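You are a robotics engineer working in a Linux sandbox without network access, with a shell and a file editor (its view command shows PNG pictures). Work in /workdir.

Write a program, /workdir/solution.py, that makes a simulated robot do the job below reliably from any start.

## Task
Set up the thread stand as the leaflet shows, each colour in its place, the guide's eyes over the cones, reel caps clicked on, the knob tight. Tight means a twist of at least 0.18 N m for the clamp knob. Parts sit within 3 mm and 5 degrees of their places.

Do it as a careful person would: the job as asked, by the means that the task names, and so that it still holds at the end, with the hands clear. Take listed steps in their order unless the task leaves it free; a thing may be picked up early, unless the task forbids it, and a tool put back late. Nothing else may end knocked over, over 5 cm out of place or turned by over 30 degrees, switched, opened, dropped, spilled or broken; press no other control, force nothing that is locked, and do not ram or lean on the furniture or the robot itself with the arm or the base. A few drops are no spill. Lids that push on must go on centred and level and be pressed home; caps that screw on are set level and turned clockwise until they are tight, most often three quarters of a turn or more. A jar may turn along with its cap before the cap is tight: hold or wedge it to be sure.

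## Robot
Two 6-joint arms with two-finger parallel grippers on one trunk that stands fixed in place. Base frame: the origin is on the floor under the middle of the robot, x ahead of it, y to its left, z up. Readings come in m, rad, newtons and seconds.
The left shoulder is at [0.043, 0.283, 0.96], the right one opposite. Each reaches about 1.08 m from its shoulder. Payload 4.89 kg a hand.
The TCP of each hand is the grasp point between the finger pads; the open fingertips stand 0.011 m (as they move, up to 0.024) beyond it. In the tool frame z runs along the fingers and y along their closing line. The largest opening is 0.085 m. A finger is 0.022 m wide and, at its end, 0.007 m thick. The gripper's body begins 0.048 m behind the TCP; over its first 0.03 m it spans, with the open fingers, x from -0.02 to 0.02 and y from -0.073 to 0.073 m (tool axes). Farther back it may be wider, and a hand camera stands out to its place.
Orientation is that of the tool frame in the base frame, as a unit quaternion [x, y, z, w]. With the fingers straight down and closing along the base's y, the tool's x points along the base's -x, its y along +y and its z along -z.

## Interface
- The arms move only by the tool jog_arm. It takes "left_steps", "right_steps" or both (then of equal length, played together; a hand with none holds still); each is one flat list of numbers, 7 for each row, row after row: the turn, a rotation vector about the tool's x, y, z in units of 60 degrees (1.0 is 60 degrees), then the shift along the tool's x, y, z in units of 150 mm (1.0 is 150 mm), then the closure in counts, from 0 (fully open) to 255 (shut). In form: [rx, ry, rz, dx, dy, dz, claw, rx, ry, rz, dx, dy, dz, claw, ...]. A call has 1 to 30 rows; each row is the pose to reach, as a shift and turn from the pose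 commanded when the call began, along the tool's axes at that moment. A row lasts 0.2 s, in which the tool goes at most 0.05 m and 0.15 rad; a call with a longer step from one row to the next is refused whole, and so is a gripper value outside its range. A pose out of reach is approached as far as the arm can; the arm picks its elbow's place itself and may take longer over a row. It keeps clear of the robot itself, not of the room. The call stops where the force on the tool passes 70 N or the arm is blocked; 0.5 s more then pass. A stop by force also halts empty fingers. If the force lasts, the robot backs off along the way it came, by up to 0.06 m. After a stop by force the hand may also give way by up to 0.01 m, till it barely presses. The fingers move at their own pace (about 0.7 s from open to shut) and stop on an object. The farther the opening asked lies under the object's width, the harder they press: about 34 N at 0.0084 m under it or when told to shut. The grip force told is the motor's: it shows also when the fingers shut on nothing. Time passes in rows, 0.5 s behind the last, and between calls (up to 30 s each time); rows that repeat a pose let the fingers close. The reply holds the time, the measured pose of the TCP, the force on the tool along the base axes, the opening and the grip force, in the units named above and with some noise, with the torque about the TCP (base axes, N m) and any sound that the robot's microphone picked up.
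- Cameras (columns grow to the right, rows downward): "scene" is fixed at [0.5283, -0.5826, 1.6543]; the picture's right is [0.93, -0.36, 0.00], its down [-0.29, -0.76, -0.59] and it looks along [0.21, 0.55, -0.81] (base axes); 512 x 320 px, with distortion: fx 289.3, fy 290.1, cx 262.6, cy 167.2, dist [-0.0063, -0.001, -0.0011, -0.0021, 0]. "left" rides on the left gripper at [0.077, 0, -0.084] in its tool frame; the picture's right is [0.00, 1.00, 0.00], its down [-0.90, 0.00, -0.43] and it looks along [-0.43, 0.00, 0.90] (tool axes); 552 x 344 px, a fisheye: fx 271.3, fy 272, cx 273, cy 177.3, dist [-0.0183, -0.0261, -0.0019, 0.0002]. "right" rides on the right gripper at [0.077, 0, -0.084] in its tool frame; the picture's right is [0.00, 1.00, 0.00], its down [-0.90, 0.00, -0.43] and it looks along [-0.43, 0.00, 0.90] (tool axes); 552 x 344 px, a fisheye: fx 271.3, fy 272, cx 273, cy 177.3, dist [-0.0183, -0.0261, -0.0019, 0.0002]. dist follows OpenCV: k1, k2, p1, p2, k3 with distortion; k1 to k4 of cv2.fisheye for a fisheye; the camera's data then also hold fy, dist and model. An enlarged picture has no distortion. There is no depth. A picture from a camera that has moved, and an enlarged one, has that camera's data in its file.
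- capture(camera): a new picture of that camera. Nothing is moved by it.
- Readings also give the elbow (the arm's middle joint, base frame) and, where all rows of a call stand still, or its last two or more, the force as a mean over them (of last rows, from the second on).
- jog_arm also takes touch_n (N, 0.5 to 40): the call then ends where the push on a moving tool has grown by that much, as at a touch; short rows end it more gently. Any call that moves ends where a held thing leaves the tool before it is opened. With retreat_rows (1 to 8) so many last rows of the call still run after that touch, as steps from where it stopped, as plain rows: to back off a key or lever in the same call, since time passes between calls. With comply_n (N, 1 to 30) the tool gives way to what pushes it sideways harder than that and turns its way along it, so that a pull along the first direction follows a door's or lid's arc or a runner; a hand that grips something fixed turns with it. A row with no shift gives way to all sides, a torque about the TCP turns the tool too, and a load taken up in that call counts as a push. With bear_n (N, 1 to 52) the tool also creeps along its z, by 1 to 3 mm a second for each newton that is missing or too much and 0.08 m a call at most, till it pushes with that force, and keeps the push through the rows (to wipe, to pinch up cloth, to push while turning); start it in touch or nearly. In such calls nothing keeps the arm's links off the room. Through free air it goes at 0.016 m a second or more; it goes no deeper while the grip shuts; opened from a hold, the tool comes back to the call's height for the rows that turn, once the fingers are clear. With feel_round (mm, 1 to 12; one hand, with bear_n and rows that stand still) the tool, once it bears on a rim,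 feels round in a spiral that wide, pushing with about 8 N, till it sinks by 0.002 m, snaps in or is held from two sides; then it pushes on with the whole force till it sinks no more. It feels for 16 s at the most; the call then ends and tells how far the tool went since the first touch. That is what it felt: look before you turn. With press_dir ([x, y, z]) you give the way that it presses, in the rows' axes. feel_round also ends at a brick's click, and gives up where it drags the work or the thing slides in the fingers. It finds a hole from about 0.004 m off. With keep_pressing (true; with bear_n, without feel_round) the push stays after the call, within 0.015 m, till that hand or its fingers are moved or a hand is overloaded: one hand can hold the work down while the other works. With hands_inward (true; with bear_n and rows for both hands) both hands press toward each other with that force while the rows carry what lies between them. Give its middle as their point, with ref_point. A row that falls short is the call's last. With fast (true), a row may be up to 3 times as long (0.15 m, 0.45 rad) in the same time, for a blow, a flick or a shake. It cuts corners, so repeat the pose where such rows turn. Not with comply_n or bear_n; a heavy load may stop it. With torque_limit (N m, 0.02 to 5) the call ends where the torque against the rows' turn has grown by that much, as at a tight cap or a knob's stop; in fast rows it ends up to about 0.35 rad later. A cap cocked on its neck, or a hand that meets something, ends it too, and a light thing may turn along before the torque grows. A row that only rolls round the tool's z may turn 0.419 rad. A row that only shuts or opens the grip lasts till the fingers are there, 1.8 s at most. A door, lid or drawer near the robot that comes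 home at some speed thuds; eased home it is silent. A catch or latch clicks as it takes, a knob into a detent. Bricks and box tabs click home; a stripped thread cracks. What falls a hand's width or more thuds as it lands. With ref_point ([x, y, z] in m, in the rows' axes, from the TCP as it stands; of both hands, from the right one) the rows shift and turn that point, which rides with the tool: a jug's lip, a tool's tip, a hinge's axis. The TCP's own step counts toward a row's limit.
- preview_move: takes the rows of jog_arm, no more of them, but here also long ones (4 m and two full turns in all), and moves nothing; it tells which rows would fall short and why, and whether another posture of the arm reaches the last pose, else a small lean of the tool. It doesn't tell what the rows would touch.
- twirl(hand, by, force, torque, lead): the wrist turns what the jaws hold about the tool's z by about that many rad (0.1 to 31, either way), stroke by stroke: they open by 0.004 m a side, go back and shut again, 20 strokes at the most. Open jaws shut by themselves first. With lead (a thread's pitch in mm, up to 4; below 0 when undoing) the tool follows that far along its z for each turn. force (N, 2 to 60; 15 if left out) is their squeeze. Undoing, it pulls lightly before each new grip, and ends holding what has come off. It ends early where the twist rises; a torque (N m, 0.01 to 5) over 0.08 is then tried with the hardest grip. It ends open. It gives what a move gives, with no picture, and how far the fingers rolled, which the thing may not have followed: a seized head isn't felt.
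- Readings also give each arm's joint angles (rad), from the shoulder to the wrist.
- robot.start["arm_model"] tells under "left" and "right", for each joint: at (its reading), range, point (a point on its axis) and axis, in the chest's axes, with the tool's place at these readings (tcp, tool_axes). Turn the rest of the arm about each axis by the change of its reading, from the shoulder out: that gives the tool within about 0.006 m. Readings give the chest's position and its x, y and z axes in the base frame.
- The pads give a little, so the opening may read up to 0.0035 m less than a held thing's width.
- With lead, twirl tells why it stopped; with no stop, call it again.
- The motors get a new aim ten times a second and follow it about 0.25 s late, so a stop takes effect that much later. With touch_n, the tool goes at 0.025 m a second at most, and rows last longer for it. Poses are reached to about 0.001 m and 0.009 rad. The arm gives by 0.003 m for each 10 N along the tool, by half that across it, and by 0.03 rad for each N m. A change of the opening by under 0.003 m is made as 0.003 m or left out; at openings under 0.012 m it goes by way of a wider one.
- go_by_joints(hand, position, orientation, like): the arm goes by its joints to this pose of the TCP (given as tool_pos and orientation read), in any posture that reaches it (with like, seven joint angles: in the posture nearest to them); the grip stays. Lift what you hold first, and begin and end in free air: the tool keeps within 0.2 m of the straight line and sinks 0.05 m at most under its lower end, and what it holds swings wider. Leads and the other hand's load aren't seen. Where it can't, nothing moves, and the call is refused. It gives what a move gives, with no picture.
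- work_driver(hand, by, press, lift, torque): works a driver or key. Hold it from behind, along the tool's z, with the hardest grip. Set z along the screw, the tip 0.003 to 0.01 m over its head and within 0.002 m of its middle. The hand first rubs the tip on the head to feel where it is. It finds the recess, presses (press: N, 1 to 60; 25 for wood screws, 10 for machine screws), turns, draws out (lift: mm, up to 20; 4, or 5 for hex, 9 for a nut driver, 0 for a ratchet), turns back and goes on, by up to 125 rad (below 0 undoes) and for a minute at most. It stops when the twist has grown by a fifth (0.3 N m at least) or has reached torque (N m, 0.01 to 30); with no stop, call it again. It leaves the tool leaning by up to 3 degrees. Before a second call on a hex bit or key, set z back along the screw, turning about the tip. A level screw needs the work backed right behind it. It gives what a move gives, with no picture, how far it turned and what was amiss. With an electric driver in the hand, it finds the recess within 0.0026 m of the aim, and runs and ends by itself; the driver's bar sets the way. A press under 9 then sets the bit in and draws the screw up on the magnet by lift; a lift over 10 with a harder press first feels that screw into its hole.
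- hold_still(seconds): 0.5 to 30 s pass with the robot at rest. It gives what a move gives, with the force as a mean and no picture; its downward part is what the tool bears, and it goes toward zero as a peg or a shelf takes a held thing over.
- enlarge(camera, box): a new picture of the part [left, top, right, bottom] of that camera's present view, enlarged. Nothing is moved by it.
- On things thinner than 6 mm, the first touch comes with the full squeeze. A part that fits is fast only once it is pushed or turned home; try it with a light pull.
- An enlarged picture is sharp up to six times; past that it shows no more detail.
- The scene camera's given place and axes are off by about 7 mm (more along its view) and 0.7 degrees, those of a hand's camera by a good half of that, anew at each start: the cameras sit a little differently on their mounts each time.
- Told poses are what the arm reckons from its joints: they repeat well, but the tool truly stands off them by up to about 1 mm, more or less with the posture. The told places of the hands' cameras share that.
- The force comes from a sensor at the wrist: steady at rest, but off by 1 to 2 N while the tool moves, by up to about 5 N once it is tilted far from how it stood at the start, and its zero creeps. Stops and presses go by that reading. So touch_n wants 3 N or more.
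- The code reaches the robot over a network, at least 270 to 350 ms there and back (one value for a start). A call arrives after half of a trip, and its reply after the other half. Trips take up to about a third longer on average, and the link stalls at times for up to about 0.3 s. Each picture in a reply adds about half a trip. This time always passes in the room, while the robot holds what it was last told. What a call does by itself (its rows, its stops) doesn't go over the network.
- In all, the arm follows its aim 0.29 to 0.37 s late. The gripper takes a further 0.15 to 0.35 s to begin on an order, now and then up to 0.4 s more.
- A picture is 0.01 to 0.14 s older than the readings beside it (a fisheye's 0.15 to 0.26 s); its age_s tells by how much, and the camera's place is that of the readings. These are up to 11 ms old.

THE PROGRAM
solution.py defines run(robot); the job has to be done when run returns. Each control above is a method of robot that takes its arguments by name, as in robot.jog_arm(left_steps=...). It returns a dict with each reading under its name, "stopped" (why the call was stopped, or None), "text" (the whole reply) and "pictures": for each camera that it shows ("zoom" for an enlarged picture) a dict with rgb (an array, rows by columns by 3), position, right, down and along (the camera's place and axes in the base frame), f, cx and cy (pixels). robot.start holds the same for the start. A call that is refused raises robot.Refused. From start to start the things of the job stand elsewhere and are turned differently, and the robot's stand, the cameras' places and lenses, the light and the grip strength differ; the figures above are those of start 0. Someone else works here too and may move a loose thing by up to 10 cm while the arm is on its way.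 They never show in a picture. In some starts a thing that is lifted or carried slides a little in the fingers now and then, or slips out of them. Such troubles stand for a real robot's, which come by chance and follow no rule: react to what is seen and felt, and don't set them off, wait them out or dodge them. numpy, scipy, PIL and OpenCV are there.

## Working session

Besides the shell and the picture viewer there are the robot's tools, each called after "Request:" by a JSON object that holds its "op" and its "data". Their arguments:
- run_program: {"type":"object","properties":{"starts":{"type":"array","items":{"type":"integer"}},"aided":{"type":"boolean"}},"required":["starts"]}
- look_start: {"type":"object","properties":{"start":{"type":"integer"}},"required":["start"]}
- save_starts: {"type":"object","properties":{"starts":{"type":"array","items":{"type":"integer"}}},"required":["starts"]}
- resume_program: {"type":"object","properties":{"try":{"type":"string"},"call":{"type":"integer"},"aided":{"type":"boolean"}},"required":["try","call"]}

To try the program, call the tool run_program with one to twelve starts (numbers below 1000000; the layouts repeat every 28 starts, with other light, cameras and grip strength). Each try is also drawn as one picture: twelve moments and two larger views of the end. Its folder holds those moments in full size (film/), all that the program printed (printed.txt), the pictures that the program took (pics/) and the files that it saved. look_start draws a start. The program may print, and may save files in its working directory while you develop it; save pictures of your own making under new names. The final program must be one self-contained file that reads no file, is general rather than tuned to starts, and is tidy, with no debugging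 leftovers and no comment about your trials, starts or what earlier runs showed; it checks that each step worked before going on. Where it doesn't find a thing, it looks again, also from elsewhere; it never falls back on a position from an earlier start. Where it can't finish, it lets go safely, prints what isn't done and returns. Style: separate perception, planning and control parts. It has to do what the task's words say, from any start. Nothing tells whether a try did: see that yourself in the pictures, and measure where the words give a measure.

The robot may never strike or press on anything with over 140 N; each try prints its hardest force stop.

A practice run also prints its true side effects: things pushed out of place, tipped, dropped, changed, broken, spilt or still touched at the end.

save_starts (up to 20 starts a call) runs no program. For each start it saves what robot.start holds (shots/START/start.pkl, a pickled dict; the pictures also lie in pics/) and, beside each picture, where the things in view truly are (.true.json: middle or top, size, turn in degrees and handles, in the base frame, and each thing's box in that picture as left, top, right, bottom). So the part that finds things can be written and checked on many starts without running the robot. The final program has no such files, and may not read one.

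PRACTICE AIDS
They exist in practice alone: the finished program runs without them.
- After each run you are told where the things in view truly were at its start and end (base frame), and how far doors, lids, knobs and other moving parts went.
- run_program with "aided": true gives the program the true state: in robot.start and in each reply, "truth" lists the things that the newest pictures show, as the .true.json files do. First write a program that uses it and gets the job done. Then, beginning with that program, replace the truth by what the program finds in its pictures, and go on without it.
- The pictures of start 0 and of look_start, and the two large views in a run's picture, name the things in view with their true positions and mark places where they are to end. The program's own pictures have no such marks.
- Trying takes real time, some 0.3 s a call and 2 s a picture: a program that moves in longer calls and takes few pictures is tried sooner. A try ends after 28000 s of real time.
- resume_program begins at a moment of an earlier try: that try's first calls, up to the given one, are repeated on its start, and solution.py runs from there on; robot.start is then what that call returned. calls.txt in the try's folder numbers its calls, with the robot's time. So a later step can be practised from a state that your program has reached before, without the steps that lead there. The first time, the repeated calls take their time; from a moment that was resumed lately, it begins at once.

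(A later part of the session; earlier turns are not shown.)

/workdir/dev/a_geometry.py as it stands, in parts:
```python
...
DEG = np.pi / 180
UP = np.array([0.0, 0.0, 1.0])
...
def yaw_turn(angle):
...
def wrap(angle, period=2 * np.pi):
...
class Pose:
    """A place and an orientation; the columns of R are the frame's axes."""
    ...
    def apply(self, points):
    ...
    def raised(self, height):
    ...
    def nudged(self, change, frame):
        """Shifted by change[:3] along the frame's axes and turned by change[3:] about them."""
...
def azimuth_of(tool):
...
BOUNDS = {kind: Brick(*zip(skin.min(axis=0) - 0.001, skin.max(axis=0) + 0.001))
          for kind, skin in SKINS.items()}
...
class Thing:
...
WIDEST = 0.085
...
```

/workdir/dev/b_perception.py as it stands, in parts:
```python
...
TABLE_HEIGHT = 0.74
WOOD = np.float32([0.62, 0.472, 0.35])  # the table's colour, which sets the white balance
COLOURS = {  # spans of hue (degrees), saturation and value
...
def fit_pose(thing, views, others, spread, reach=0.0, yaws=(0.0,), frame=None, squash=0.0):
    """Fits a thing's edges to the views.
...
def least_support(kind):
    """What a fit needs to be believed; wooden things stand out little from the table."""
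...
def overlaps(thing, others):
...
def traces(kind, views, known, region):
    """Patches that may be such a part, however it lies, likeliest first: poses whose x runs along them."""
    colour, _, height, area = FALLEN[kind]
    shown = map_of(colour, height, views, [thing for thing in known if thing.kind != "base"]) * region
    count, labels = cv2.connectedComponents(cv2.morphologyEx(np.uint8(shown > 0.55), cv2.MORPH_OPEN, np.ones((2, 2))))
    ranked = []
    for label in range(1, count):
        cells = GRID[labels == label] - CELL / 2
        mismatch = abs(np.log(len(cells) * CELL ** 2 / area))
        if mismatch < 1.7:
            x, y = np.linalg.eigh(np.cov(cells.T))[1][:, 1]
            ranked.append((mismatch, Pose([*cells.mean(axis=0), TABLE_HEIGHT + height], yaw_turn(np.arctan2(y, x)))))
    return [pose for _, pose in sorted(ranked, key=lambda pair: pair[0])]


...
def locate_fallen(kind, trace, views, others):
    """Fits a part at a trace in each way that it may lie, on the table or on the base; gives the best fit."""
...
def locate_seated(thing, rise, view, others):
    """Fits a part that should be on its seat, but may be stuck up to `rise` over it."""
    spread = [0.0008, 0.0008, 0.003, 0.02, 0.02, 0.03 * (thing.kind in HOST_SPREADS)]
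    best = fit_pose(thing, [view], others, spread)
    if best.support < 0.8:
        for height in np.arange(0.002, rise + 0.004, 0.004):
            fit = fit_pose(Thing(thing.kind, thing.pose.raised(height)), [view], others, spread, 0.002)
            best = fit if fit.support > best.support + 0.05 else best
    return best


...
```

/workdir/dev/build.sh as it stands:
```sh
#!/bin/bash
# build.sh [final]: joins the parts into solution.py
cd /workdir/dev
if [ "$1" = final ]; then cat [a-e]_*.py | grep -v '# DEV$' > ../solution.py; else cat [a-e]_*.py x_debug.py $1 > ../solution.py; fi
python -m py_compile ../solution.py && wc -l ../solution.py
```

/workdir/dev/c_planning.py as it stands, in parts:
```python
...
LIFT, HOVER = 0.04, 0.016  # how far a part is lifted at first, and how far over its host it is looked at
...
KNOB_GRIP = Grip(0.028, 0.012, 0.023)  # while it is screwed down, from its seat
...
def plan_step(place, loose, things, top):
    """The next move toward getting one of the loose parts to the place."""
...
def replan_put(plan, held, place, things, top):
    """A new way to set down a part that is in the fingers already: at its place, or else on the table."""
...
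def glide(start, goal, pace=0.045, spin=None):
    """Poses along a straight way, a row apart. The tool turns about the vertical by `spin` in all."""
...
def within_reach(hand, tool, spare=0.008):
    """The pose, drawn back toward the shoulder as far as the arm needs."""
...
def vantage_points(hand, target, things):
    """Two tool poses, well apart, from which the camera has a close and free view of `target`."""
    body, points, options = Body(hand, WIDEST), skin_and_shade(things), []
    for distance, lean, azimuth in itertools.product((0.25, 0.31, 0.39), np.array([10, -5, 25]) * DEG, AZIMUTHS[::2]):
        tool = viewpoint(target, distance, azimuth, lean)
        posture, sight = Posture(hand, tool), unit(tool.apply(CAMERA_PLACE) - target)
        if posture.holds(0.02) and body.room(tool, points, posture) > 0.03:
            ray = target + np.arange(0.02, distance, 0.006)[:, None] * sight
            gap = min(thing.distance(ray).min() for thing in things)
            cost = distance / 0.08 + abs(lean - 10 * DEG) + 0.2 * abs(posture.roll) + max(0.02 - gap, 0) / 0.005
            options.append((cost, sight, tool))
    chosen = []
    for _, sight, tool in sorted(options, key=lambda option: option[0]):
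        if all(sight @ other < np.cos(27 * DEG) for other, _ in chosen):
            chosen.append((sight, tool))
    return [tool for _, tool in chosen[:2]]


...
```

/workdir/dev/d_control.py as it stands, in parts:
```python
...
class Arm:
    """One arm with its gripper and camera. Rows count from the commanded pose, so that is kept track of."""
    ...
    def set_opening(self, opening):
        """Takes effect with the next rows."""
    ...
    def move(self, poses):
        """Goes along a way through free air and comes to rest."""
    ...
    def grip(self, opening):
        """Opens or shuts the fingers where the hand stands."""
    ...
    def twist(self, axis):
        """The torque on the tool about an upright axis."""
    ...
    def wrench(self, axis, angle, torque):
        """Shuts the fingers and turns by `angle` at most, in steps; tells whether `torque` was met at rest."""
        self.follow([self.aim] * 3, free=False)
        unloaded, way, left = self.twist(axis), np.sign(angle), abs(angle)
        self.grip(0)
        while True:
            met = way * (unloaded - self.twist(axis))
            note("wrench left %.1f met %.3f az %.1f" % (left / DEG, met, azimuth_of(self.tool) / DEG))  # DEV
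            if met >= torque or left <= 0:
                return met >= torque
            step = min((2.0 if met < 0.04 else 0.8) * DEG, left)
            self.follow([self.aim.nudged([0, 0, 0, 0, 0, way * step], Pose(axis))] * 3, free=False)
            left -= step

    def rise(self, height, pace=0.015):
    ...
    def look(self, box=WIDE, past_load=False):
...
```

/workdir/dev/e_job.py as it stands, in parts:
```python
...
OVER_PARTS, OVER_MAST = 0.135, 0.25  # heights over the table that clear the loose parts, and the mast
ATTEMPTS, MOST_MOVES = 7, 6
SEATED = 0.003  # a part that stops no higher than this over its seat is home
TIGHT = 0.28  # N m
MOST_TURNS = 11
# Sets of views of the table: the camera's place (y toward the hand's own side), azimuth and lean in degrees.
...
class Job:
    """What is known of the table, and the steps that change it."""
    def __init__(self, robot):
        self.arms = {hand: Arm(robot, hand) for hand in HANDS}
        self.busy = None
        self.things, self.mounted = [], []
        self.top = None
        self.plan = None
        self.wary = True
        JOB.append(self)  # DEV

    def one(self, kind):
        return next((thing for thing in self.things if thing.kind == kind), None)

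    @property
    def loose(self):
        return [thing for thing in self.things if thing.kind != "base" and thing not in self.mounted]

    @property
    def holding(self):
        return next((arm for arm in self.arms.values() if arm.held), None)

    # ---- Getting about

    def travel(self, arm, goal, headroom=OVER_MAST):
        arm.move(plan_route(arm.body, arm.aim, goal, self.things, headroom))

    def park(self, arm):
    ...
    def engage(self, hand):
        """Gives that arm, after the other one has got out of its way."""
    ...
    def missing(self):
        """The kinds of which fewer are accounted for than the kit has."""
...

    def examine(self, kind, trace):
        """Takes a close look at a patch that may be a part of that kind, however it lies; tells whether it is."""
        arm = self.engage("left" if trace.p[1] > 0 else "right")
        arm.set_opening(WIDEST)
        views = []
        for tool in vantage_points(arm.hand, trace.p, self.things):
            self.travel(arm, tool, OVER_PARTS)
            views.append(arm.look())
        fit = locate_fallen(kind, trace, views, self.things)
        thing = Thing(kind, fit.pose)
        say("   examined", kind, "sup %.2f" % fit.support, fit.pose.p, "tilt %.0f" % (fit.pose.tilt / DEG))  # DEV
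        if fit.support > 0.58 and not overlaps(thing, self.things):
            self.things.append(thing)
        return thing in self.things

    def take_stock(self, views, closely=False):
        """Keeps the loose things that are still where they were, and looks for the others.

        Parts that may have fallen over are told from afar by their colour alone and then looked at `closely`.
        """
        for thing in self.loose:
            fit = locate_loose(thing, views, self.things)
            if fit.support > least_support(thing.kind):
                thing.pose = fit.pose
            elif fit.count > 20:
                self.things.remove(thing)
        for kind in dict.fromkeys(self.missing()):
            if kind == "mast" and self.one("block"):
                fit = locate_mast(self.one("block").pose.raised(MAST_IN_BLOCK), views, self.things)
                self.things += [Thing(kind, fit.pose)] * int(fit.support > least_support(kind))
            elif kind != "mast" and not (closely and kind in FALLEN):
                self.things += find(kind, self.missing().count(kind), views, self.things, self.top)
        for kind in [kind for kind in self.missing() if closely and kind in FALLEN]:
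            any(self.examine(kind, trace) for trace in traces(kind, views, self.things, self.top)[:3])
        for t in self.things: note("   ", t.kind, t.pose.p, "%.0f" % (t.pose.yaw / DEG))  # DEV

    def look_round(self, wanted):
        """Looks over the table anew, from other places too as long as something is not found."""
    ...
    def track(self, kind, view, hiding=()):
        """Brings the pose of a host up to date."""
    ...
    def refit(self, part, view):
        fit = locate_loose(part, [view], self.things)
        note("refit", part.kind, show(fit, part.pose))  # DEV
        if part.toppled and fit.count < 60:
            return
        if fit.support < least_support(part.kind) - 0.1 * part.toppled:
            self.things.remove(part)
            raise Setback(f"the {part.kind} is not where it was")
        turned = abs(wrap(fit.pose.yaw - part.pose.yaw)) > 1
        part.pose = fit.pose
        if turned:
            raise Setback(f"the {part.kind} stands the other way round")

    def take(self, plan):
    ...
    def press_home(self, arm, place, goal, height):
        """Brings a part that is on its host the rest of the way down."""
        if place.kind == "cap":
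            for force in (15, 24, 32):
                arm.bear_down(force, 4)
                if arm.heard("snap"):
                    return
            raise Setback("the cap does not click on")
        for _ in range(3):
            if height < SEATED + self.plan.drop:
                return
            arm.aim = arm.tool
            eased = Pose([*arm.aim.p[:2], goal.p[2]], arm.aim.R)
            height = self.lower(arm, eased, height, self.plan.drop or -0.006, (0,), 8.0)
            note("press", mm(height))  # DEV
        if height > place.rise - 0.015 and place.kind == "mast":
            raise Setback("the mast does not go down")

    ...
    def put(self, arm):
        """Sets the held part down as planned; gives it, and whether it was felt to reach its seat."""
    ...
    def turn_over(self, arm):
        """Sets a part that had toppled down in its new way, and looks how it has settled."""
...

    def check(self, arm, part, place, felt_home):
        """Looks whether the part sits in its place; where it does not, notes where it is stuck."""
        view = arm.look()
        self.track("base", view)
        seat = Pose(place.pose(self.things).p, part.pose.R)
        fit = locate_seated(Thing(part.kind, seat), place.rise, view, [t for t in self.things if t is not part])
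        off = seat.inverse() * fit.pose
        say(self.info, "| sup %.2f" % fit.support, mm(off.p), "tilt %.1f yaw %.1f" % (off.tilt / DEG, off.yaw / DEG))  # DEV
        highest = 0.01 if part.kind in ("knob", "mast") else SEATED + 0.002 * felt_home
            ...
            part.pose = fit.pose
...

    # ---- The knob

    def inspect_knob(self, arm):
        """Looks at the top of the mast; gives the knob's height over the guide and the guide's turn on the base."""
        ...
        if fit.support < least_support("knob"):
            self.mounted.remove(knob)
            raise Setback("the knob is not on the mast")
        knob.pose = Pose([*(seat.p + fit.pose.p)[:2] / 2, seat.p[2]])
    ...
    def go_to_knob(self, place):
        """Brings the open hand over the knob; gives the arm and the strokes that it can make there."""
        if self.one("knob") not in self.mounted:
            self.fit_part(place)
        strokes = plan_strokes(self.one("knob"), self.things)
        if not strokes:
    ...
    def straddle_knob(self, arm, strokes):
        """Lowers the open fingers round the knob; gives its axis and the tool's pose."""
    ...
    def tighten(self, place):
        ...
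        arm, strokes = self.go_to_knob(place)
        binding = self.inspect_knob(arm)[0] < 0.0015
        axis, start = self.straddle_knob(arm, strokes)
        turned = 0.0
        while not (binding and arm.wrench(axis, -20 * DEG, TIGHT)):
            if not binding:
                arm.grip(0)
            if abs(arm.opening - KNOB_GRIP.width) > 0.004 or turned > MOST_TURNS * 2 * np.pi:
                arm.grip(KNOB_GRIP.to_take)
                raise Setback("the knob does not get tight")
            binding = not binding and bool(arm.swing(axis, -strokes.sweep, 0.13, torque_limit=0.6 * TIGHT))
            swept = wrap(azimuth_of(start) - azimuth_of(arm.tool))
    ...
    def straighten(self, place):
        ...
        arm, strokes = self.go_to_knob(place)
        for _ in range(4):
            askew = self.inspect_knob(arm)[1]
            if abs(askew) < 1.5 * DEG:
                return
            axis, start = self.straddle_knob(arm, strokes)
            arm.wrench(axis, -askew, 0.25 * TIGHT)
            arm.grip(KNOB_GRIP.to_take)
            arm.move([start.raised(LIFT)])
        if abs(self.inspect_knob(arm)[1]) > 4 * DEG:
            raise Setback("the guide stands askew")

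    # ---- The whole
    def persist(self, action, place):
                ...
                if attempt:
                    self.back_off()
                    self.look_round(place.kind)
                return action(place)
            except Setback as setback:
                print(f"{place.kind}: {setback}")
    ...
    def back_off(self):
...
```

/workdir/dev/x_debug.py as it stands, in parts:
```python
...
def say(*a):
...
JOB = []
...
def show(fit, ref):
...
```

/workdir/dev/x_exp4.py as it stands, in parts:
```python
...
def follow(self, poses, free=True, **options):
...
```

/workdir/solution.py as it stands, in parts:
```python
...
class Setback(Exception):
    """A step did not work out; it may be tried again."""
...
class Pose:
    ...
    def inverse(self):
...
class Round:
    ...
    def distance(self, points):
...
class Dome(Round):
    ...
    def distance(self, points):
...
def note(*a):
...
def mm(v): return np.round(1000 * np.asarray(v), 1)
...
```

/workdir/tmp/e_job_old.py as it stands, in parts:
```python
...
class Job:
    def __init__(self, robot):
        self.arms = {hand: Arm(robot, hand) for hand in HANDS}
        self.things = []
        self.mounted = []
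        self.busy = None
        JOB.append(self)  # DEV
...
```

View /workdir/tmp/g.png

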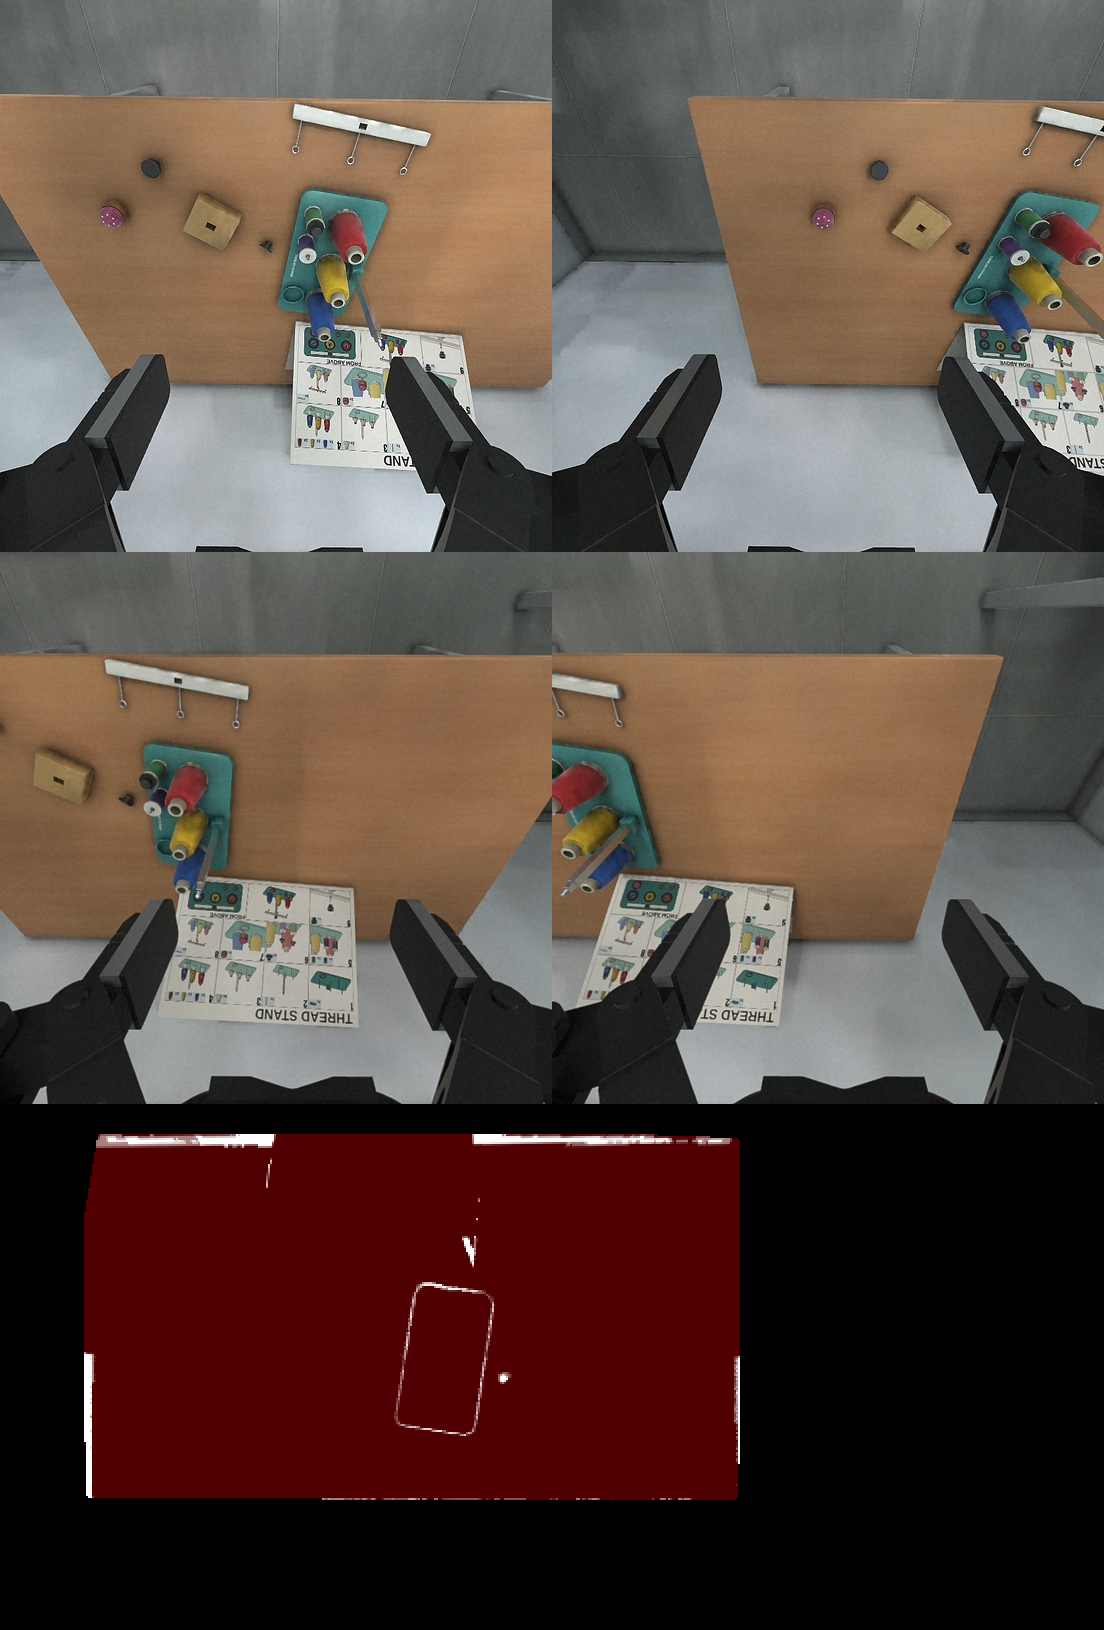

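```bash
cd /workdir; for d in runs/018_* runs/019_* runs/020_* runs/021_*; do grep -B1 "SAY    examined" $d/log.txt | grep -v "^--" | sed 's/np.float32//g' | awk -v d=${d#runs/} '/ways/{w=$3} /examined/{print d, w, $0}' | cut -c1-110; done | sort -k5,6 | awk '{$3="";$4="";print}' | sort -k3,4 | head -90
```

```text
019_start80 250,   blue cone sup 0.87 [0.7936 0.1755 0.7406] tilt 0
021_start130 126,   blue cone sup 0.95 [0.9819 0.0424 0.7403] tilt 0
021_start130 127,   blue cone sup 0.93 [0.9766 0.0232 0.7403] tilt 0
021_start139 0,   cap sup 0.00 [ 1.3272 -0.5851 0.7398] tilt 0
021_start139 0,   cap sup 0.00 [ 1.328 -0.58 0.7398] tilt 0
021_start139 0,   cap sup 0.00 [ 1.3308 -0.5432 0.7398] tilt 0
021_start139 104,   cap sup 0.94 [0.7198 0.142 0.7406] tilt 0
021_start139 132,   cap sup 0.96 [0.7151 0.1405 0.7545] tilt 117
021_start139 148,   cap sup 0.94 [ 0.8547 -0.1624 0.7532] tilt 117
021_start139 176,   cap sup 0.34 [ 0.8718 -0.626 0.7534] tilt 117
021_start139 22,   cap sup 0.86 [ 1.0207 -0.0102 0.7536] tilt 117
021_start139 29,   cap sup 0.56 [ 1.0972 -0.0805 0.7535] tilt 117
021_start139 54,   cap sup 0.70 [ 1.0884 -0.0821 0.7535] tilt 117
021_start139 62,   cap sup 0.64 [1.1532 0.3233 0.7535] tilt 117
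020_start103 238,   green reel sup 0.94 [1.0029 0.103 0.754 ] tilt 90
021_start127 195,   green reel sup 0.95 [ 0.9588 -0.1044 0.7537] tilt 0
021_start127 203,   green reel sup 0.93 [ 0.9587 -0.1044 0.7534] tilt 0
021_start127 234,   green reel sup 0.90 [ 0.9588 -0.1047 0.754 ] tilt 0
020_start100 233,   guide sup 0.95 [0.6723 0.0038 0.7407] tilt 0
019_start70 137,   holder sup 0.23 [ 1.1379 -0.5371 0.7676] tilt 111
019_start70 158,   holder sup 0.89 [0.6775 0.335 0.7401] tilt 0
019_start96 0,   holder sup 0.00 [1.282 0.476 0.74 ] tilt 0
019_start96 158,   holder sup 0.91 [0.6426 0.2314 0.7395] tilt 0
020_start113 158,   holder sup 0.84 [0.6738 0.2407 0.7399] tilt 0
021_start103 157,   holder sup 0.87 [0.6808 0.5565 0.7401] tilt 0
021_start120 158,   holder sup 0.86 [0.6318 0.277 0.7406] tilt 0
021_start125 0,   holder sup 0.00 [ 1.1809 -0.5712 0.74 ] tilt 0
021_start125 157,   holder sup 0.91 [0.8409 0.3079 0.7392] tilt 0
021_start125 158,   holder sup 0.90 [0.8455 0.2993 0.7393] tilt 0
021_start130 157,   holder sup 0.90 [0.8923 0.2044 0.7392] tilt 0
021_start130 158,   holder sup 0.87 [0.6053 0.2963 0.7399] tilt 0
021_start139 157,   holder sup 0.90 [0.8924 0.2354 0.7411] tilt 0
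021_start139 158,   holder sup 0.91 [0.8097 0.1123 0.741 ] tilt 0
021_start139 159,   holder sup 0.30 [0.7817 0.226 0.7676] tilt 111
021_start139 222,   holder sup 0.92 [0.7138 0.1529 0.7676] tilt 111
021_start139 242,   holder sup 0.86 [0.7896 0.2387 0.7685] tilt 111
021_start139 245,   holder sup 0.85 [0.9171 0.1129 0.7676] tilt 111
021_start143 158,   holder sup 0.92 [0.8919 0.1738 0.7401] tilt 0
020_start117 131,   knob sup 0.91 [ 0.6 -0.5681 0.7386] tilt 0
019_start66 253,   red cone sup 0.99 [0.608 0.2567 0.7404] tilt 0
021_start132 251,   red cone sup 0.98 [0.7542 0.548 0.7394] tilt 0
019_start80 252,   yellow cone sup 0.93 [0.9346 0.0717 0.7404] tilt 0
```

```bash
cd /workdir; grep -h "examined" runs/018_*/log.txt | cut -c1-100; grep -n "locate_seated\|traces(" dev/*.py tmp/t4*.py tmp/t3*.py | cut -c1-170; grep -n "tight after" runs/021_start147/log.txt; tail -30 runs/021_start147/calls.txt | cut -c1-150
```

```text
   examined holder sup 0.90 [0.8469 0.31   0.7405] tilt 0
   examined cap sup 0.97 [ 0.7846 -0.0275  0.7526] tilt 0
   examined cushion sup 0.88 [ 0.7605 -0.4157  0.7587] tilt 90
   examined cushion sup 0.90 [ 0.6398 -0.0318  0.7402] tilt 0
   examined knob sup 0.90 [ 0.7049 -0.2093  0.7636] tilt 180
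   examined knob sup 0.93 [ 0.6703 -0.1432  0.7464] tilt 67
   examined knob sup 0.83 [ 0.6932 -0.0346  0.7396] tilt 0
   examined blue cone sup 0.96 [0.7887 0.3068 0.7387] tilt 0
   examined green reel sup 0.99 [ 0.6251 -0.4541  0.755 ] tilt 90
   examined green reel sup 0.98 [ 0.7202 -0.3179  0.7399] tilt 0
   examined cap sup 0.97 [ 0.6661 -0.2553  0.7392] tilt 0
   examined guide sup 0.28 [ 1.1058 -0.637   0.7401] tilt 0
   examined guide sup 0.00 [ 1.294 -0.386  0.74 ] tilt 0
   examined guide sup 0.28 [0.9658 0.6778 0.7368] tilt 0
   examined guide sup 0.17 [ 1.1742 -0.6273  0.7401] tilt 0
   examined guide sup 0.26 [ 1.1081 -0.6373  0.74  ] tilt 0
   examined guide sup 0.26 [1.1085 0.6559 0.74  ] tilt 0
   examined mast sup 0.88 [ 0.7897 -0.1547  0.7436] tilt 90
   examined mast sup 0.84 [ 0.826  -0.4738  0.7437] tilt 90
   examined holder sup 0.18 [0.9897 0.6401 0.767 ] tilt 111
   examined holder sup 0.92 [0.8072 0.2949 0.7396] tilt 0
   examined cushion sup 0.79 [ 0.9357 -0.172   0.7408] tilt 0
   examined knob sup 0.91 [ 0.6956 -0.2359  0.7533] tilt 90
   examined knob sup 0.99 [ 0.6706 -0.0598  0.7461] tilt 67
   examined knob sup 0.83 [ 0.6584 -0.0041  0.7392] tilt 0
dev/b_perception.py:432:def traces(kind, views, known, region):
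dev/b_perception.py:526:def locate_seated(thing, rise, view, others):
dev/e_job.py:154:            any(self.examine(kind, trace) for trace in traces(kind, views, self.things, self.top)[:3])
dev/e_job.py:359:        fit = locate_seated(Thing(part.kind, seat), place.rise, view, [t for t in self.things if t is not part])
dev/e_job.py:399:        fit = locate_seated(Thing("knob", seat), 0.01, view, [t for t in self.things if t is not knob])
tmp/t46.py:10:    for p in traces('cap',views,known,top)[:12]: print(p.p)
562:SAY tight after 6.08 turns
347 879.2 s jog_arm
348 880.9 s jog_arm
349 882.5 s jog_arm
350 884.1 s jog_arm
351 885.4 s jog_arm
352 887.2 s jog_arm
353 888.5 s jog_arm
354 890.3 s jog_arm
355 891.5 s jog_arm
356 892.8 s jog_arm
357 894.4 s jog_arm
358 896.0 s jog_arm
359 897.8 s jog_arm
360 899.4 s jog_arm
361 901.0 s jog_arm
362 902.6 s jog_arm
363 904.5 s jog_arm
364 904.8 s enlarge
365 908.0 s jog_arm
366 908.4 s enlarge
367 910.2 s jog_arm
368 912.4 s jog_arm
369 914.0 s jog_arm
370 915.8 s jog_arm
371 917.5 s jog_arm
372 919.0 s jog_arm
373 920.9 s jog_arm
374 922.2 s jog_arm
375 922.6 s enlarge
376 928.1 s jog_arm
```

```bash
cd /workdir; sed -n 552,564p runs/021_start147/log.txt | cut -c1-200; cat > dev/x_exp5.py <<'E'


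def run(robot):
    JOB.append(None)
    arm = Arm(robot, HAND); arm.claw = 255.0
    axis = np.array([0.855, 0.053, 0.95]); a0 = azimuth_of(arm.tool); zero = ZERO
    out = []
    for i in range(60):
        arm.follow([arm.aim.nudged([0, 0, 0, 0, 0, -1.5 * DEG], Pose(axis))] * 3, free=False)
        met = arm.twist(axis) - zero
        out.append("%.0f:%.2f%s" % (wrap(a0 - azimuth_of(arm.tool)) / DEG, met, "".join(l for l in arm.reply["text"].splitlines() if l.startswith("heard"))))
        if met > 0.9: break
    print(" ".join(out))
    arm.grip(0.045); arm.rise(0.05)
E
```

```text
  jog left 1 {}  t 892.8 p [0.8504 0.0492 0.986 ] off [ 0.208  -0.061  -0.2798] F [-0.1  0.1 -0.2] M [ 0.01 -0.01  0.  ] open 0.0403 []
  jog left 3 {}  t 894.4 p [0.8504 0.0492 0.9862] off [ 0.1768 -0.0519 -0.0378] F [ 0.   0.2 -0.2] M [0.01 0.   0.01] open 0.0403 []
  jog left 1 {}  t 896.0 p [0.8503 0.0492 0.9862] off [ 0.0768 -0.0519 -0.0378] F [-0.1  0.2 -0.1] M [-0.07 -0.13 -0.01] open 0.0276 []
wrench left 20.0 met -0.020 az 40.2
  jog left 3 {}  t 897.8 p [0.8502 0.0493 0.9862] off [ 0.1377 -0.149  -0.0378] F [ 0.1  0.7 -0.4] M [-0.04  0.   -0.01] open 0.0276 []
wrench left 18.0 met -0.022 az 38.1
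  jog left 3 {}  t 899.4 p [0.8501 0.0494 0.9862] off [ 0.1915 -0.2517 -0.0378] F [ 0.   0.  -0.2] M [-0.04 -0.08  0.01] open 0.0276 []
wrench left 16.0 met 0.001 az 36.1
  jog left 3 {}  t 901.0 p [0.8497 0.0496 0.9862] off [-0.0617 -0.2596 -0.0378] F [ 0.2 -0.2  0. ] M [-0.01  0.    0.29] open 0.0276 []
wrench left 14.0 met 0.283 az 34.5
SAY tight after 6.08 turns
  jog left 1 {}  t 902.6 p [0.8496 0.0496 0.986 ] off [-0.1617 -0.2596 -0.2378] F [0.  0.  0.1] M [0.02 0.03 0.03] open 0.0444 []
  jog left 4 {}  t 904.5 p [0.8495 0.0496 1.0262] off [-0.2617 -0.2596 -0.0378] F [-0.1  0.2 -0.1] M [ 0.   -0.02  0.  ] open 0.0444 []
```

```bash
cd /workdir; echo 'HAND, ZERO = "left", 0.0' >> dev/x_exp5.py; dev/build.sh x_exp5.py; python tmp/undefined.py solution.py
```

```text
2234 ../solution.py
undefined []
unused ['run', 'run']
```

Request:
{"op": "resume_program", "data": {"try": "021_start147", "call": 361}}

```text
start 147: the program ran to its end; ended at 1003 s after 62 calls; force stops 0; side effects: none; picture: runs/022_start147/film.png
truly, at the start (base frame, m): thread stand base middle [0.798, 0.05, 0.782], turned -87.0 degrees; cone holder middle [0.697, 0.295, 0.765], turned 79.0 degrees; cone holder middle [0.866, 0.457, 0.765], turned 133.0 degrees; cone holder middle [0.674, 0.401, 0.765], turned -107.0 degrees; red overlock cone middle [1.031, 0.382, 0.796], turned -123.0 degrees; yellow overlock cone middle [0.784, 0.333, 0.796], turned -157.0 degrees; blue overlock cone middle [0.957, -0.004, 0.796], turned -13.0 degrees; green cotton reel middle [0.824, -0.346, 0.767], turned 122.0 degrees; purple cotton reel middle [0.604, -0.226, 0.767], turned 41.0 degrees; pin cushion middle [0.955, -0.284, 0.758], turned 137.0 degrees; guide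 mast middle [0.787, -0.154, 0.849], turned -96.0 degrees; thread guide middle [0.652, -0.076, 0.747], turned 87.0 degrees; reel cap middle [0.767, -0.326, 0.748], turned -178.0 degrees; reel cap middle [0.668, -0.336, 0.748], turned 8.0 degrees; clamp knob middle [0.866, -0.219, 0.752], turned -109.0 degrees; mast block middle [0.787, -0.154, 0.756], turned -96.0 degrees
truly, at the end (base frame, m): thread stand base middle [0.797, 0.05, 0.782], turned -86.0 degrees; cone holder middle [0.805, 0.05, 0.779], turned -58.0 degrees; cone holder middle [0.811, -0.04, 0.779], turned 107.0 degrees; cone holder middle [0.8, 0.14, 0.779], turned -124.0 degrees; red overlock cone middle [0.8, 0.14, 0.814], turned -139.0 degrees; yellow overlock cone middle [0.805, 0.05, 0.814], turned 166.0 degrees; blue overlock cone middle [0.812, -0.04, 0.814], turned -30.0 degrees; green cotton reel middle [0.74, 0.146, 0.781], turned 95.0 degrees; purple cotton reel middle [0.743, 0.091, 0.781], turned 84.0 degrees; pin cushion middle [0.753, -0.039, 0.772], turned 140.0 degrees; guide mast middle [0.855, 0.053, 0.857], turned -88.0 degrees; thread guide middle [0.832, 0.053, 0.941], turned -88.0 degrees; reel cap middle [0.739, 0.146, 0.817], turned 176.0 degrees; reel cap middle [0.743, 0.091, 0.817], turned 2.0 degrees; clamp knob middle [0.855, 0.053, 0.96], turned -172.0 degrees; mast block middle [0.787, -0.154, 0.756], turned -96.0 degrees
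1:0.37 3:0.38 4:0.39 6:0.40 7:0.40 9:0.41 10:0.42 11:0.45 13:0.47 15:0.48 16:0.50 18:0.55 19:0.54 20:0.55 22:0.57 23:0.59 25:0.59 26:0.62 28:0.62 29:0.61 31:0.65 33:0.58 34:0.53 35:0.56 37:0.57 38:0.54 40:0.54 41:0.54 43:0.51 45:0.50 46:0.36 48:0.33 49:0.35 51:0.42 52:0.42 54:0.48 55:0.51 56:0.54 58:0.60 59:0.62 61:0.65 62:0.67 64:0.59 65:0.56 67:0.59 68:0.58 70:0.61 71:0.61 73:0.52 74:0.55 76:0.43 78:0.40 79:0.36 81:0.36 82:0.42 84:0.46 85:0.50 86:0.56 88:0.61 89:0.64
```

```bash
cd /workdir; python - <<'E'
def sub(p,old,new):
    s=open(p).read(); assert s.count(old)==1,(p,old,s.count(old)); open(p,'w').write(s.replace(old,new))
B,C,D,E='dev/b_perception.py','dev/c_planning.py','dev/d_control.py','dev/e_job.py'
sub(B,'''def traces(kind, views, known, region):
    """Patches that may be such a part, however it lies, likeliest first: poses whose x runs along them."""
''','''def traces(kind, views, known, region, lost_at):
    """Patches that may be such a part, however it lies, likeliest first: poses whose x runs along them."""
''')
sub(B,'''            x, y = np.linalg.eigh(np.cov(cells.T))[1][:, 1]
            ranked.append((mismatch, Pose([*cells.mean(axis=0), TABLE_HEIGHT + height], yaw_turn(np.arctan2(y, x)))))
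''','''            x, y = np.linalg.eigh(np.cov(cells.T))[1][:, 1]
            pose = Pose([*cells.mean(axis=0), TABLE_HEIGHT + height], yaw_turn(np.arctan2(y, x)))
            ranked.append((mismatch + np.linalg.norm((pose.p - lost_at)[:2]) / 0.2, pose))
''')
sub(B,'''def locate_seated(thing, rise, view, others):''','''def locate_seated(thing, rise, views, others):''')
sub(B,'''    best = fit_pose(thing, [view], others, spread)
''','''    best = fit_pose(thing, views, others, spread)
''')
sub(B,'''thing.pose.raised(height)), [view], others, spread, 0.002)
            best = fit if fit.support > best.support + 0.05 else best
''','''thing.pose.raised(height)), views, others, spread, 0.002)
            best = fit if fit.support > best.support + 0.05 else best
''')
sub(D,'''            step = min((2.0 if met < 0.04 else 0.8) * DEG, left)
''','''            step = min(np.clip(7 * (torque - met), 0.8, 2.0) * DEG, left)
''')
sub(E,'''TIGHT = 0.28  # N m
''','''TIGHT, GENTLE = 0.34, 0.07  # N m: what the knob is tightened with, and what cannot loosen it
''')
sub(E,'''ATTEMPTS, MOST_MOVES = 7, 6''','''ATTEMPTS, MOST_MOVES = 9, 6''')
sub(E,'''        self.plan = None
        self.wary = True
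''','''        self.plan = None
        self.wary = True
        self.trouble_spot = None
''')
sub(E,'''    def examine(self, kind, trace):
        """Takes a close look at a patch that may be a part of that kind, however it lies; tells whether it is."""
        arm = self.engage("left" if trace.p[1] > 0 else "right")
        arm.set_opening(WIDEST)
        views = []
        for tool in vantage_points(arm.hand, trace.p, self.things):
            self.travel(arm, tool, OVER_PARTS)
            views.append(arm.look())
        fit = locate_fallen(kind, trace, views, self.things)
        thing = Thing(kind, fit.pose)
        say("   examined", kind, "sup %.2f" % fit.support, fit.pose.p, "tilt %.0f" % (fit.pose.tilt / DEG))  # DEV
        if fit.support > 0.58 and not overlaps(thing, self.things):
            self.things.append(thing)
        return thing in self.things
''','''    def look_closely(self, target, subject=None):
        """Views of a point from where nothing is in the way, but for the subject itself."""
        arm = self.engage("left" if target[1] > 0 else "right")
        arm.set_opening(WIDEST)
        views = []
        for tool in vantage_points(arm.hand, target, self.things, subject):
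            self.travel(arm, tool, OVER_PARTS)
            views.append(arm.look())
        return views

    def examine(self, kind, trace):
        """Takes a close look at a patch that may be a part of that kind, however it lies; tells whether it is."""
        fit = locate_fallen(kind, trace, self.look_closely(trace.p), self.things)
        thing = Thing(kind, fit.pose)
        say("   examined", kind, "sup %.2f" % fit.support, fit.count, fit.pose.p, "tilt %.0f" % (fit.pose.tilt / DEG))  # DEV
        if fit.support > 0.6 and fit.count > 70 and not overlaps(thing, self.things):
            self.things.append(thing)
        return thing in self.things

    def examine_place(self, place):
        """Takes a close look at a place, where the part may be seated or stuck; gives the fit."""
        part = Thing(place.kind, place.pose(self.things))
        views = self.look_closely(part.pose.apply(BOUNDS[part.kind].centre + BOUNDS[part.kind].half * 0.8 * UP))
        for view in views:
            self.track("base", view, [part])
        fit = locate_seated(Thing(place.kind, place.pose(self.things)), place.rise, views, self.things)
        say("   examined place", place.kind, show(fit, place.pose(self.things)))  # DEV
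        return fit
''')
E
sed -n '/^def vantage_points/,/^def descent/p' dev/c_planning.py | head -5
```

```text
def vantage_points(hand, target, things):
    """Two tool poses, well apart, from which the camera has a close and free view of `target`."""
    body, points, options = Body(hand, WIDEST), skin_and_shade(things), []
    for distance, lean, azimuth in itertools.product((0.25, 0.31, 0.39), np.array([10, -5, 25]) * DEG, AZIMUTHS[::2]):
        tool = viewpoint(target, distance, azimuth, lean)
```

```bash
cd /workdir; python - <<'E'
def sub(p,old,new):
    s=open(p).read(); assert s.count(old)==1,(p,old,s.count(old)); open(p,'w').write(s.replace(old,new))
B,C,D,E='dev/b_perception.py','dev/c_planning.py','dev/d_control.py','dev/e_job.py'
s=open(E).read()
a=s.index('    def examine_place(self, place):'); b=s.index('    def take_stock(')
open(E,'w').write(s[:a]+s[b:])
sub(C,'''def vantage_points(hand, target, things):
    """Two tool poses, well apart, from which the camera has a close and free view of `target`."""
''','''def vantage_points(hand, target, things, subject=None):
    """Two tool poses, well apart, with a close view of `target` that nothing but the subject blocks."""
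''')
sub(C,'''gap = min(thing.distance(ray).min() for thing in things)''','''gap = min(thing.distance(ray).min() for thing in things if thing is not subject)''')
sub(E,'''        """Views of a point from where nothing is in the way, but for the subject itself."""
''','')
sub(E,'''        self.things, self.mounted = [], []
''','''        self.things = []
        self.filled = {}  # the part that is mounted at each place
''')
sub(E,'''    @property
    def loose(self):''','''    @property
    def mounted(self):
        return list(self.filled.values())

    @property
    def loose(self):''')
sub(E,'''            any(self.examine(kind, trace) for trace in traces(kind, views, self.things, self.top)[:3])
''','''            likeliest = traces(kind, views, self.things, self.top, self.trouble_spot)[:3]
            any(self.examine(kind, trace) for trace in likeliest)
''')
sub(E,'''        if part.toppled and fit.count < 60:
            return
''','''        if fit.count < (60 if part.toppled else 20):
            return
''')
s=open(E).read()
a=s.index('    def check(self, arm, part, place, felt_home):'); b=s.index('    # ---- The knob')
s=s[:a]+'''    def confirm(self, part, place, views, felt_home):
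        """Counts the part as mounted if the views show it in its place; gives where they show it, if anywhere."""
        for view in views:
            self.track("base", view)
        seat = Pose(place.pose(self.things).p, part.pose.R)
        fit = locate_seated(Thing(part.kind, seat), place.rise, views, [t for t in self.things if t is not part])
        off = seat.inverse() * fit.pose
        say(self.info, "| sup %.2f" % fit.support, fit.count, mm(off.p), "tilt %.1f yaw %.1f" % (off.tilt / DEG, off.yaw / DEG))  # DEV
        self.info = "again"  # DEV
        if fit.count < 25 or fit.support < least_support(part.kind) + 0.1 * (not felt_home):
            return None
        highest = 0.01 if part.kind in ("knob", "mast") else SEATED + 0.002 * felt_home
        if np.linalg.norm(off.p[:2]) < 0.004 and off.p[2] < highest and off.tilt < 5 * DEG:
            part.pose = fit.pose if part.kind == "guide" else place.pose(self.things)
            self.filled[place] = part
        return fit.pose

    def examine_place(self, part, place, felt_home=False):
        """Takes a close look at a part that is thought to be at its place: it sits, is stuck or is not there."""
        shown = self.confirm(part, place, self.look_closely(part.middle, part), felt_home)
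        if not shown:
            self.things.remove(part)
        elif place not in self.filled:
            part.pose = shown

    def check(self, arm, part, place, felt_home):
        """Looks whether the part sits in its place, from elsewhere too if that leaves doubt."""
        self.confirm(part, place, [arm.look()], felt_home)
        if place not in self.filled:
            self.examine_place(part, place, felt_home)
        if place not in self.filled:
            raise Setback(f"the {part.kind} does not sit in its place")

    def fit_part(self, place):
        """One try at a step of the leaflet; the part may have to be stood up or brought nearer first."""
        for moves in itertools.count():
            if place in self.filled:
                return
            if moves == MOST_MOVES:
                raise Setback(f"the {place.kind} could not be brought to its place")
            if not self.holding:
                plan = plan_step(place, self.loose, self.things, self.top)
                if not plan:
                    raise Setback(f"there is no way to bring the {place.kind} to its place")
                note("==", place.kind, plan.hand, "cost %.1f" % plan.cost, plan.grip, plan.drop, plan.place.host)  # DEV
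                self.take(plan)
            elif not self.plan.turning:
                self.plan = replan_put(self.plan, self.holding.held, place, self.things, self.top)
            arm = self.engage(self.plan.hand)
            if self.plan.turning:
                self.turn_over(arm)
                continue
            part, felt_home = self.put(arm)
            if self.plan.place is place:
                self.check(arm, part, place, felt_home)
            else: say("staged", self.info)  # DEV

'''+s[b:]
open(E,'w').write(s)
sub(E,'''    def inspect_knob(self, arm):''','''    def inspect_knob(self, arm, place):''')
sub(E,'''0.01, view, [t for t''','''0.01, [view], [t for t''')
sub(E,'''            self.mounted.remove(knob)
''','''            del self.filled[place]
''')
sub(E,'''        if self.one("knob") not in self.mounted:
            self.fit_part(place)
''','''        self.fit_part(place)
''')
s=open(E).read().replace('self.inspect_knob(arm)','self.inspect_knob(arm, place)'); open(E,'w').write(s)
sub(E,'''        turned = 0.0
        while not (binding and arm.wrench(axis, -20 * DEG, TIGHT)):
            if not binding:
                arm.grip(0)
''','''        turned, limit = 0.0, 0.55 * TIGHT
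        while not (binding and arm.wrench(axis, -20 * DEG, TIGHT)):
            if binding:
                limit = min(limit + 0.1 * TIGHT, TIGHT)
            else:
                arm.grip(0)
''')
sub(E,'''torque_limit=0.6 * TIGHT))''','''torque_limit=limit))''')
sub(E,'''        for _ in range(4):
            askew = self.inspect_knob(arm, place)[1]
            if abs(askew) < 1.5 * DEG:
                return
            axis, start = self.straddle_knob(arm, strokes)
            arm.wrench(axis, -askew, 0.25 * TIGHT)
            arm.grip(KNOB_GRIP.to_take)
            arm.move([start.raised(LIFT)])
        if abs(self.inspect_knob(arm, place)[1]) > 4 * DEG:
            raise Setback("the guide stands askew")
''','''        askew = self.inspect_knob(arm, place)[1]
        for _ in range(3):
            if abs(askew) < 1.5 * DEG:
                return
            axis, start = self.straddle_knob(arm, strokes)
            play_used_up = arm.wrench(axis, -askew, GENTLE)
            arm.grip(KNOB_GRIP.to_take)
            arm.move([start.raised(LIFT)])
            askew = self.inspect_knob(arm, place)[1]
            if play_used_up and abs(askew) < 3 * DEG:
                return
        if abs(askew) > 4 * DEG:
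            raise Setback("the guide stands askew")
''')
sub(E,'''                    self.back_off()
                    self.look_round(place.kind)
''','''                    self.back_off()
                    self.look_for_lost(place)
                    self.look_round(place.kind)
''')
sub(E,'''        arm.aim = arm.tool
        arm.follow([within_reach(arm.hand, pose) for pose in glide(arm.aim, arm.aim.raised(LIFT), 0.01)])
''','''        arm.aim, self.trouble_spot = arm.tool, arm.tool.p
        arm.follow([within_reach(arm.hand, pose) for pose in glide(arm.aim, arm.aim.raised(LIFT), 0.01)])

    def look_for_lost(self, place):
        """A part that is lost right over its place may have dropped into it."""
        seat = place.pose(self.things).p
        if place.kind in self.missing() and np.linalg.norm((self.trouble_spot - seat)[:2]) < 0.05:
            self.things.append(Thing(place.kind, Pose(seat, self.one("base").pose.R)))
            self.examine_place(self.things[-1], place)
''')
sub(E,'''        JOB.append(self)  # DEV
''','''        JOB.append(self); self.info = ""  # DEV
''')
E
cat > dev/x_exp6.py <<'E'


_fit = Job.fit_part
SEEN = set()
def fit_part(self, place):
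    fresh = place not in SEEN; SEEN.add(place)
    if fresh:
        self.info = "EMPTY " + place.kind
        self.things.append(Thing(place.kind, Pose(place.pose(self.things).p, self.one("base").pose.R)))
        part = self.things[-1]
        self.examine_place(part, place)
        if part in self.things:
            say("FALSE POSITIVE", place.kind); self.things.remove(part); self.filled.pop(place, None)
    _fit(self, place)
    if fresh:
        part = self.filled.pop(place); self.info = "FULL " + place.kind
        self.examine_place(part, place)
        if place not in self.filled:
            say("FALSE NEGATIVE", place.kind); self.filled[place] = part
            if part not in self.things: self.things.append(part)
Job.fit_part = fit_part
E
dev/build.sh x_exp6.py; python tmp/undefined.py solution.py
```

```text
2283 ../solution.py
undefined []
unused ['run']
```

```bash
cd /workdir; python - <<'E'
def sub(p,old,new):
    s=open(p).read(); assert s.count(old)==1,(p,old,s.count(old)); open(p,'w').write(s.replace(old,new))
sub('dev/e_job.py','''        if place.kind in self.missing() and np.linalg.norm((self.trouble_spot - seat)[:2]) < 0.05:
''','''        if place.kind in self.missing() and not self.holding and np.linalg.norm((self.trouble_spot - seat)[:2]) < 0.05:
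''')
E
dev/build.sh x_exp6.py
```

```text
2283 ../solution.py
```

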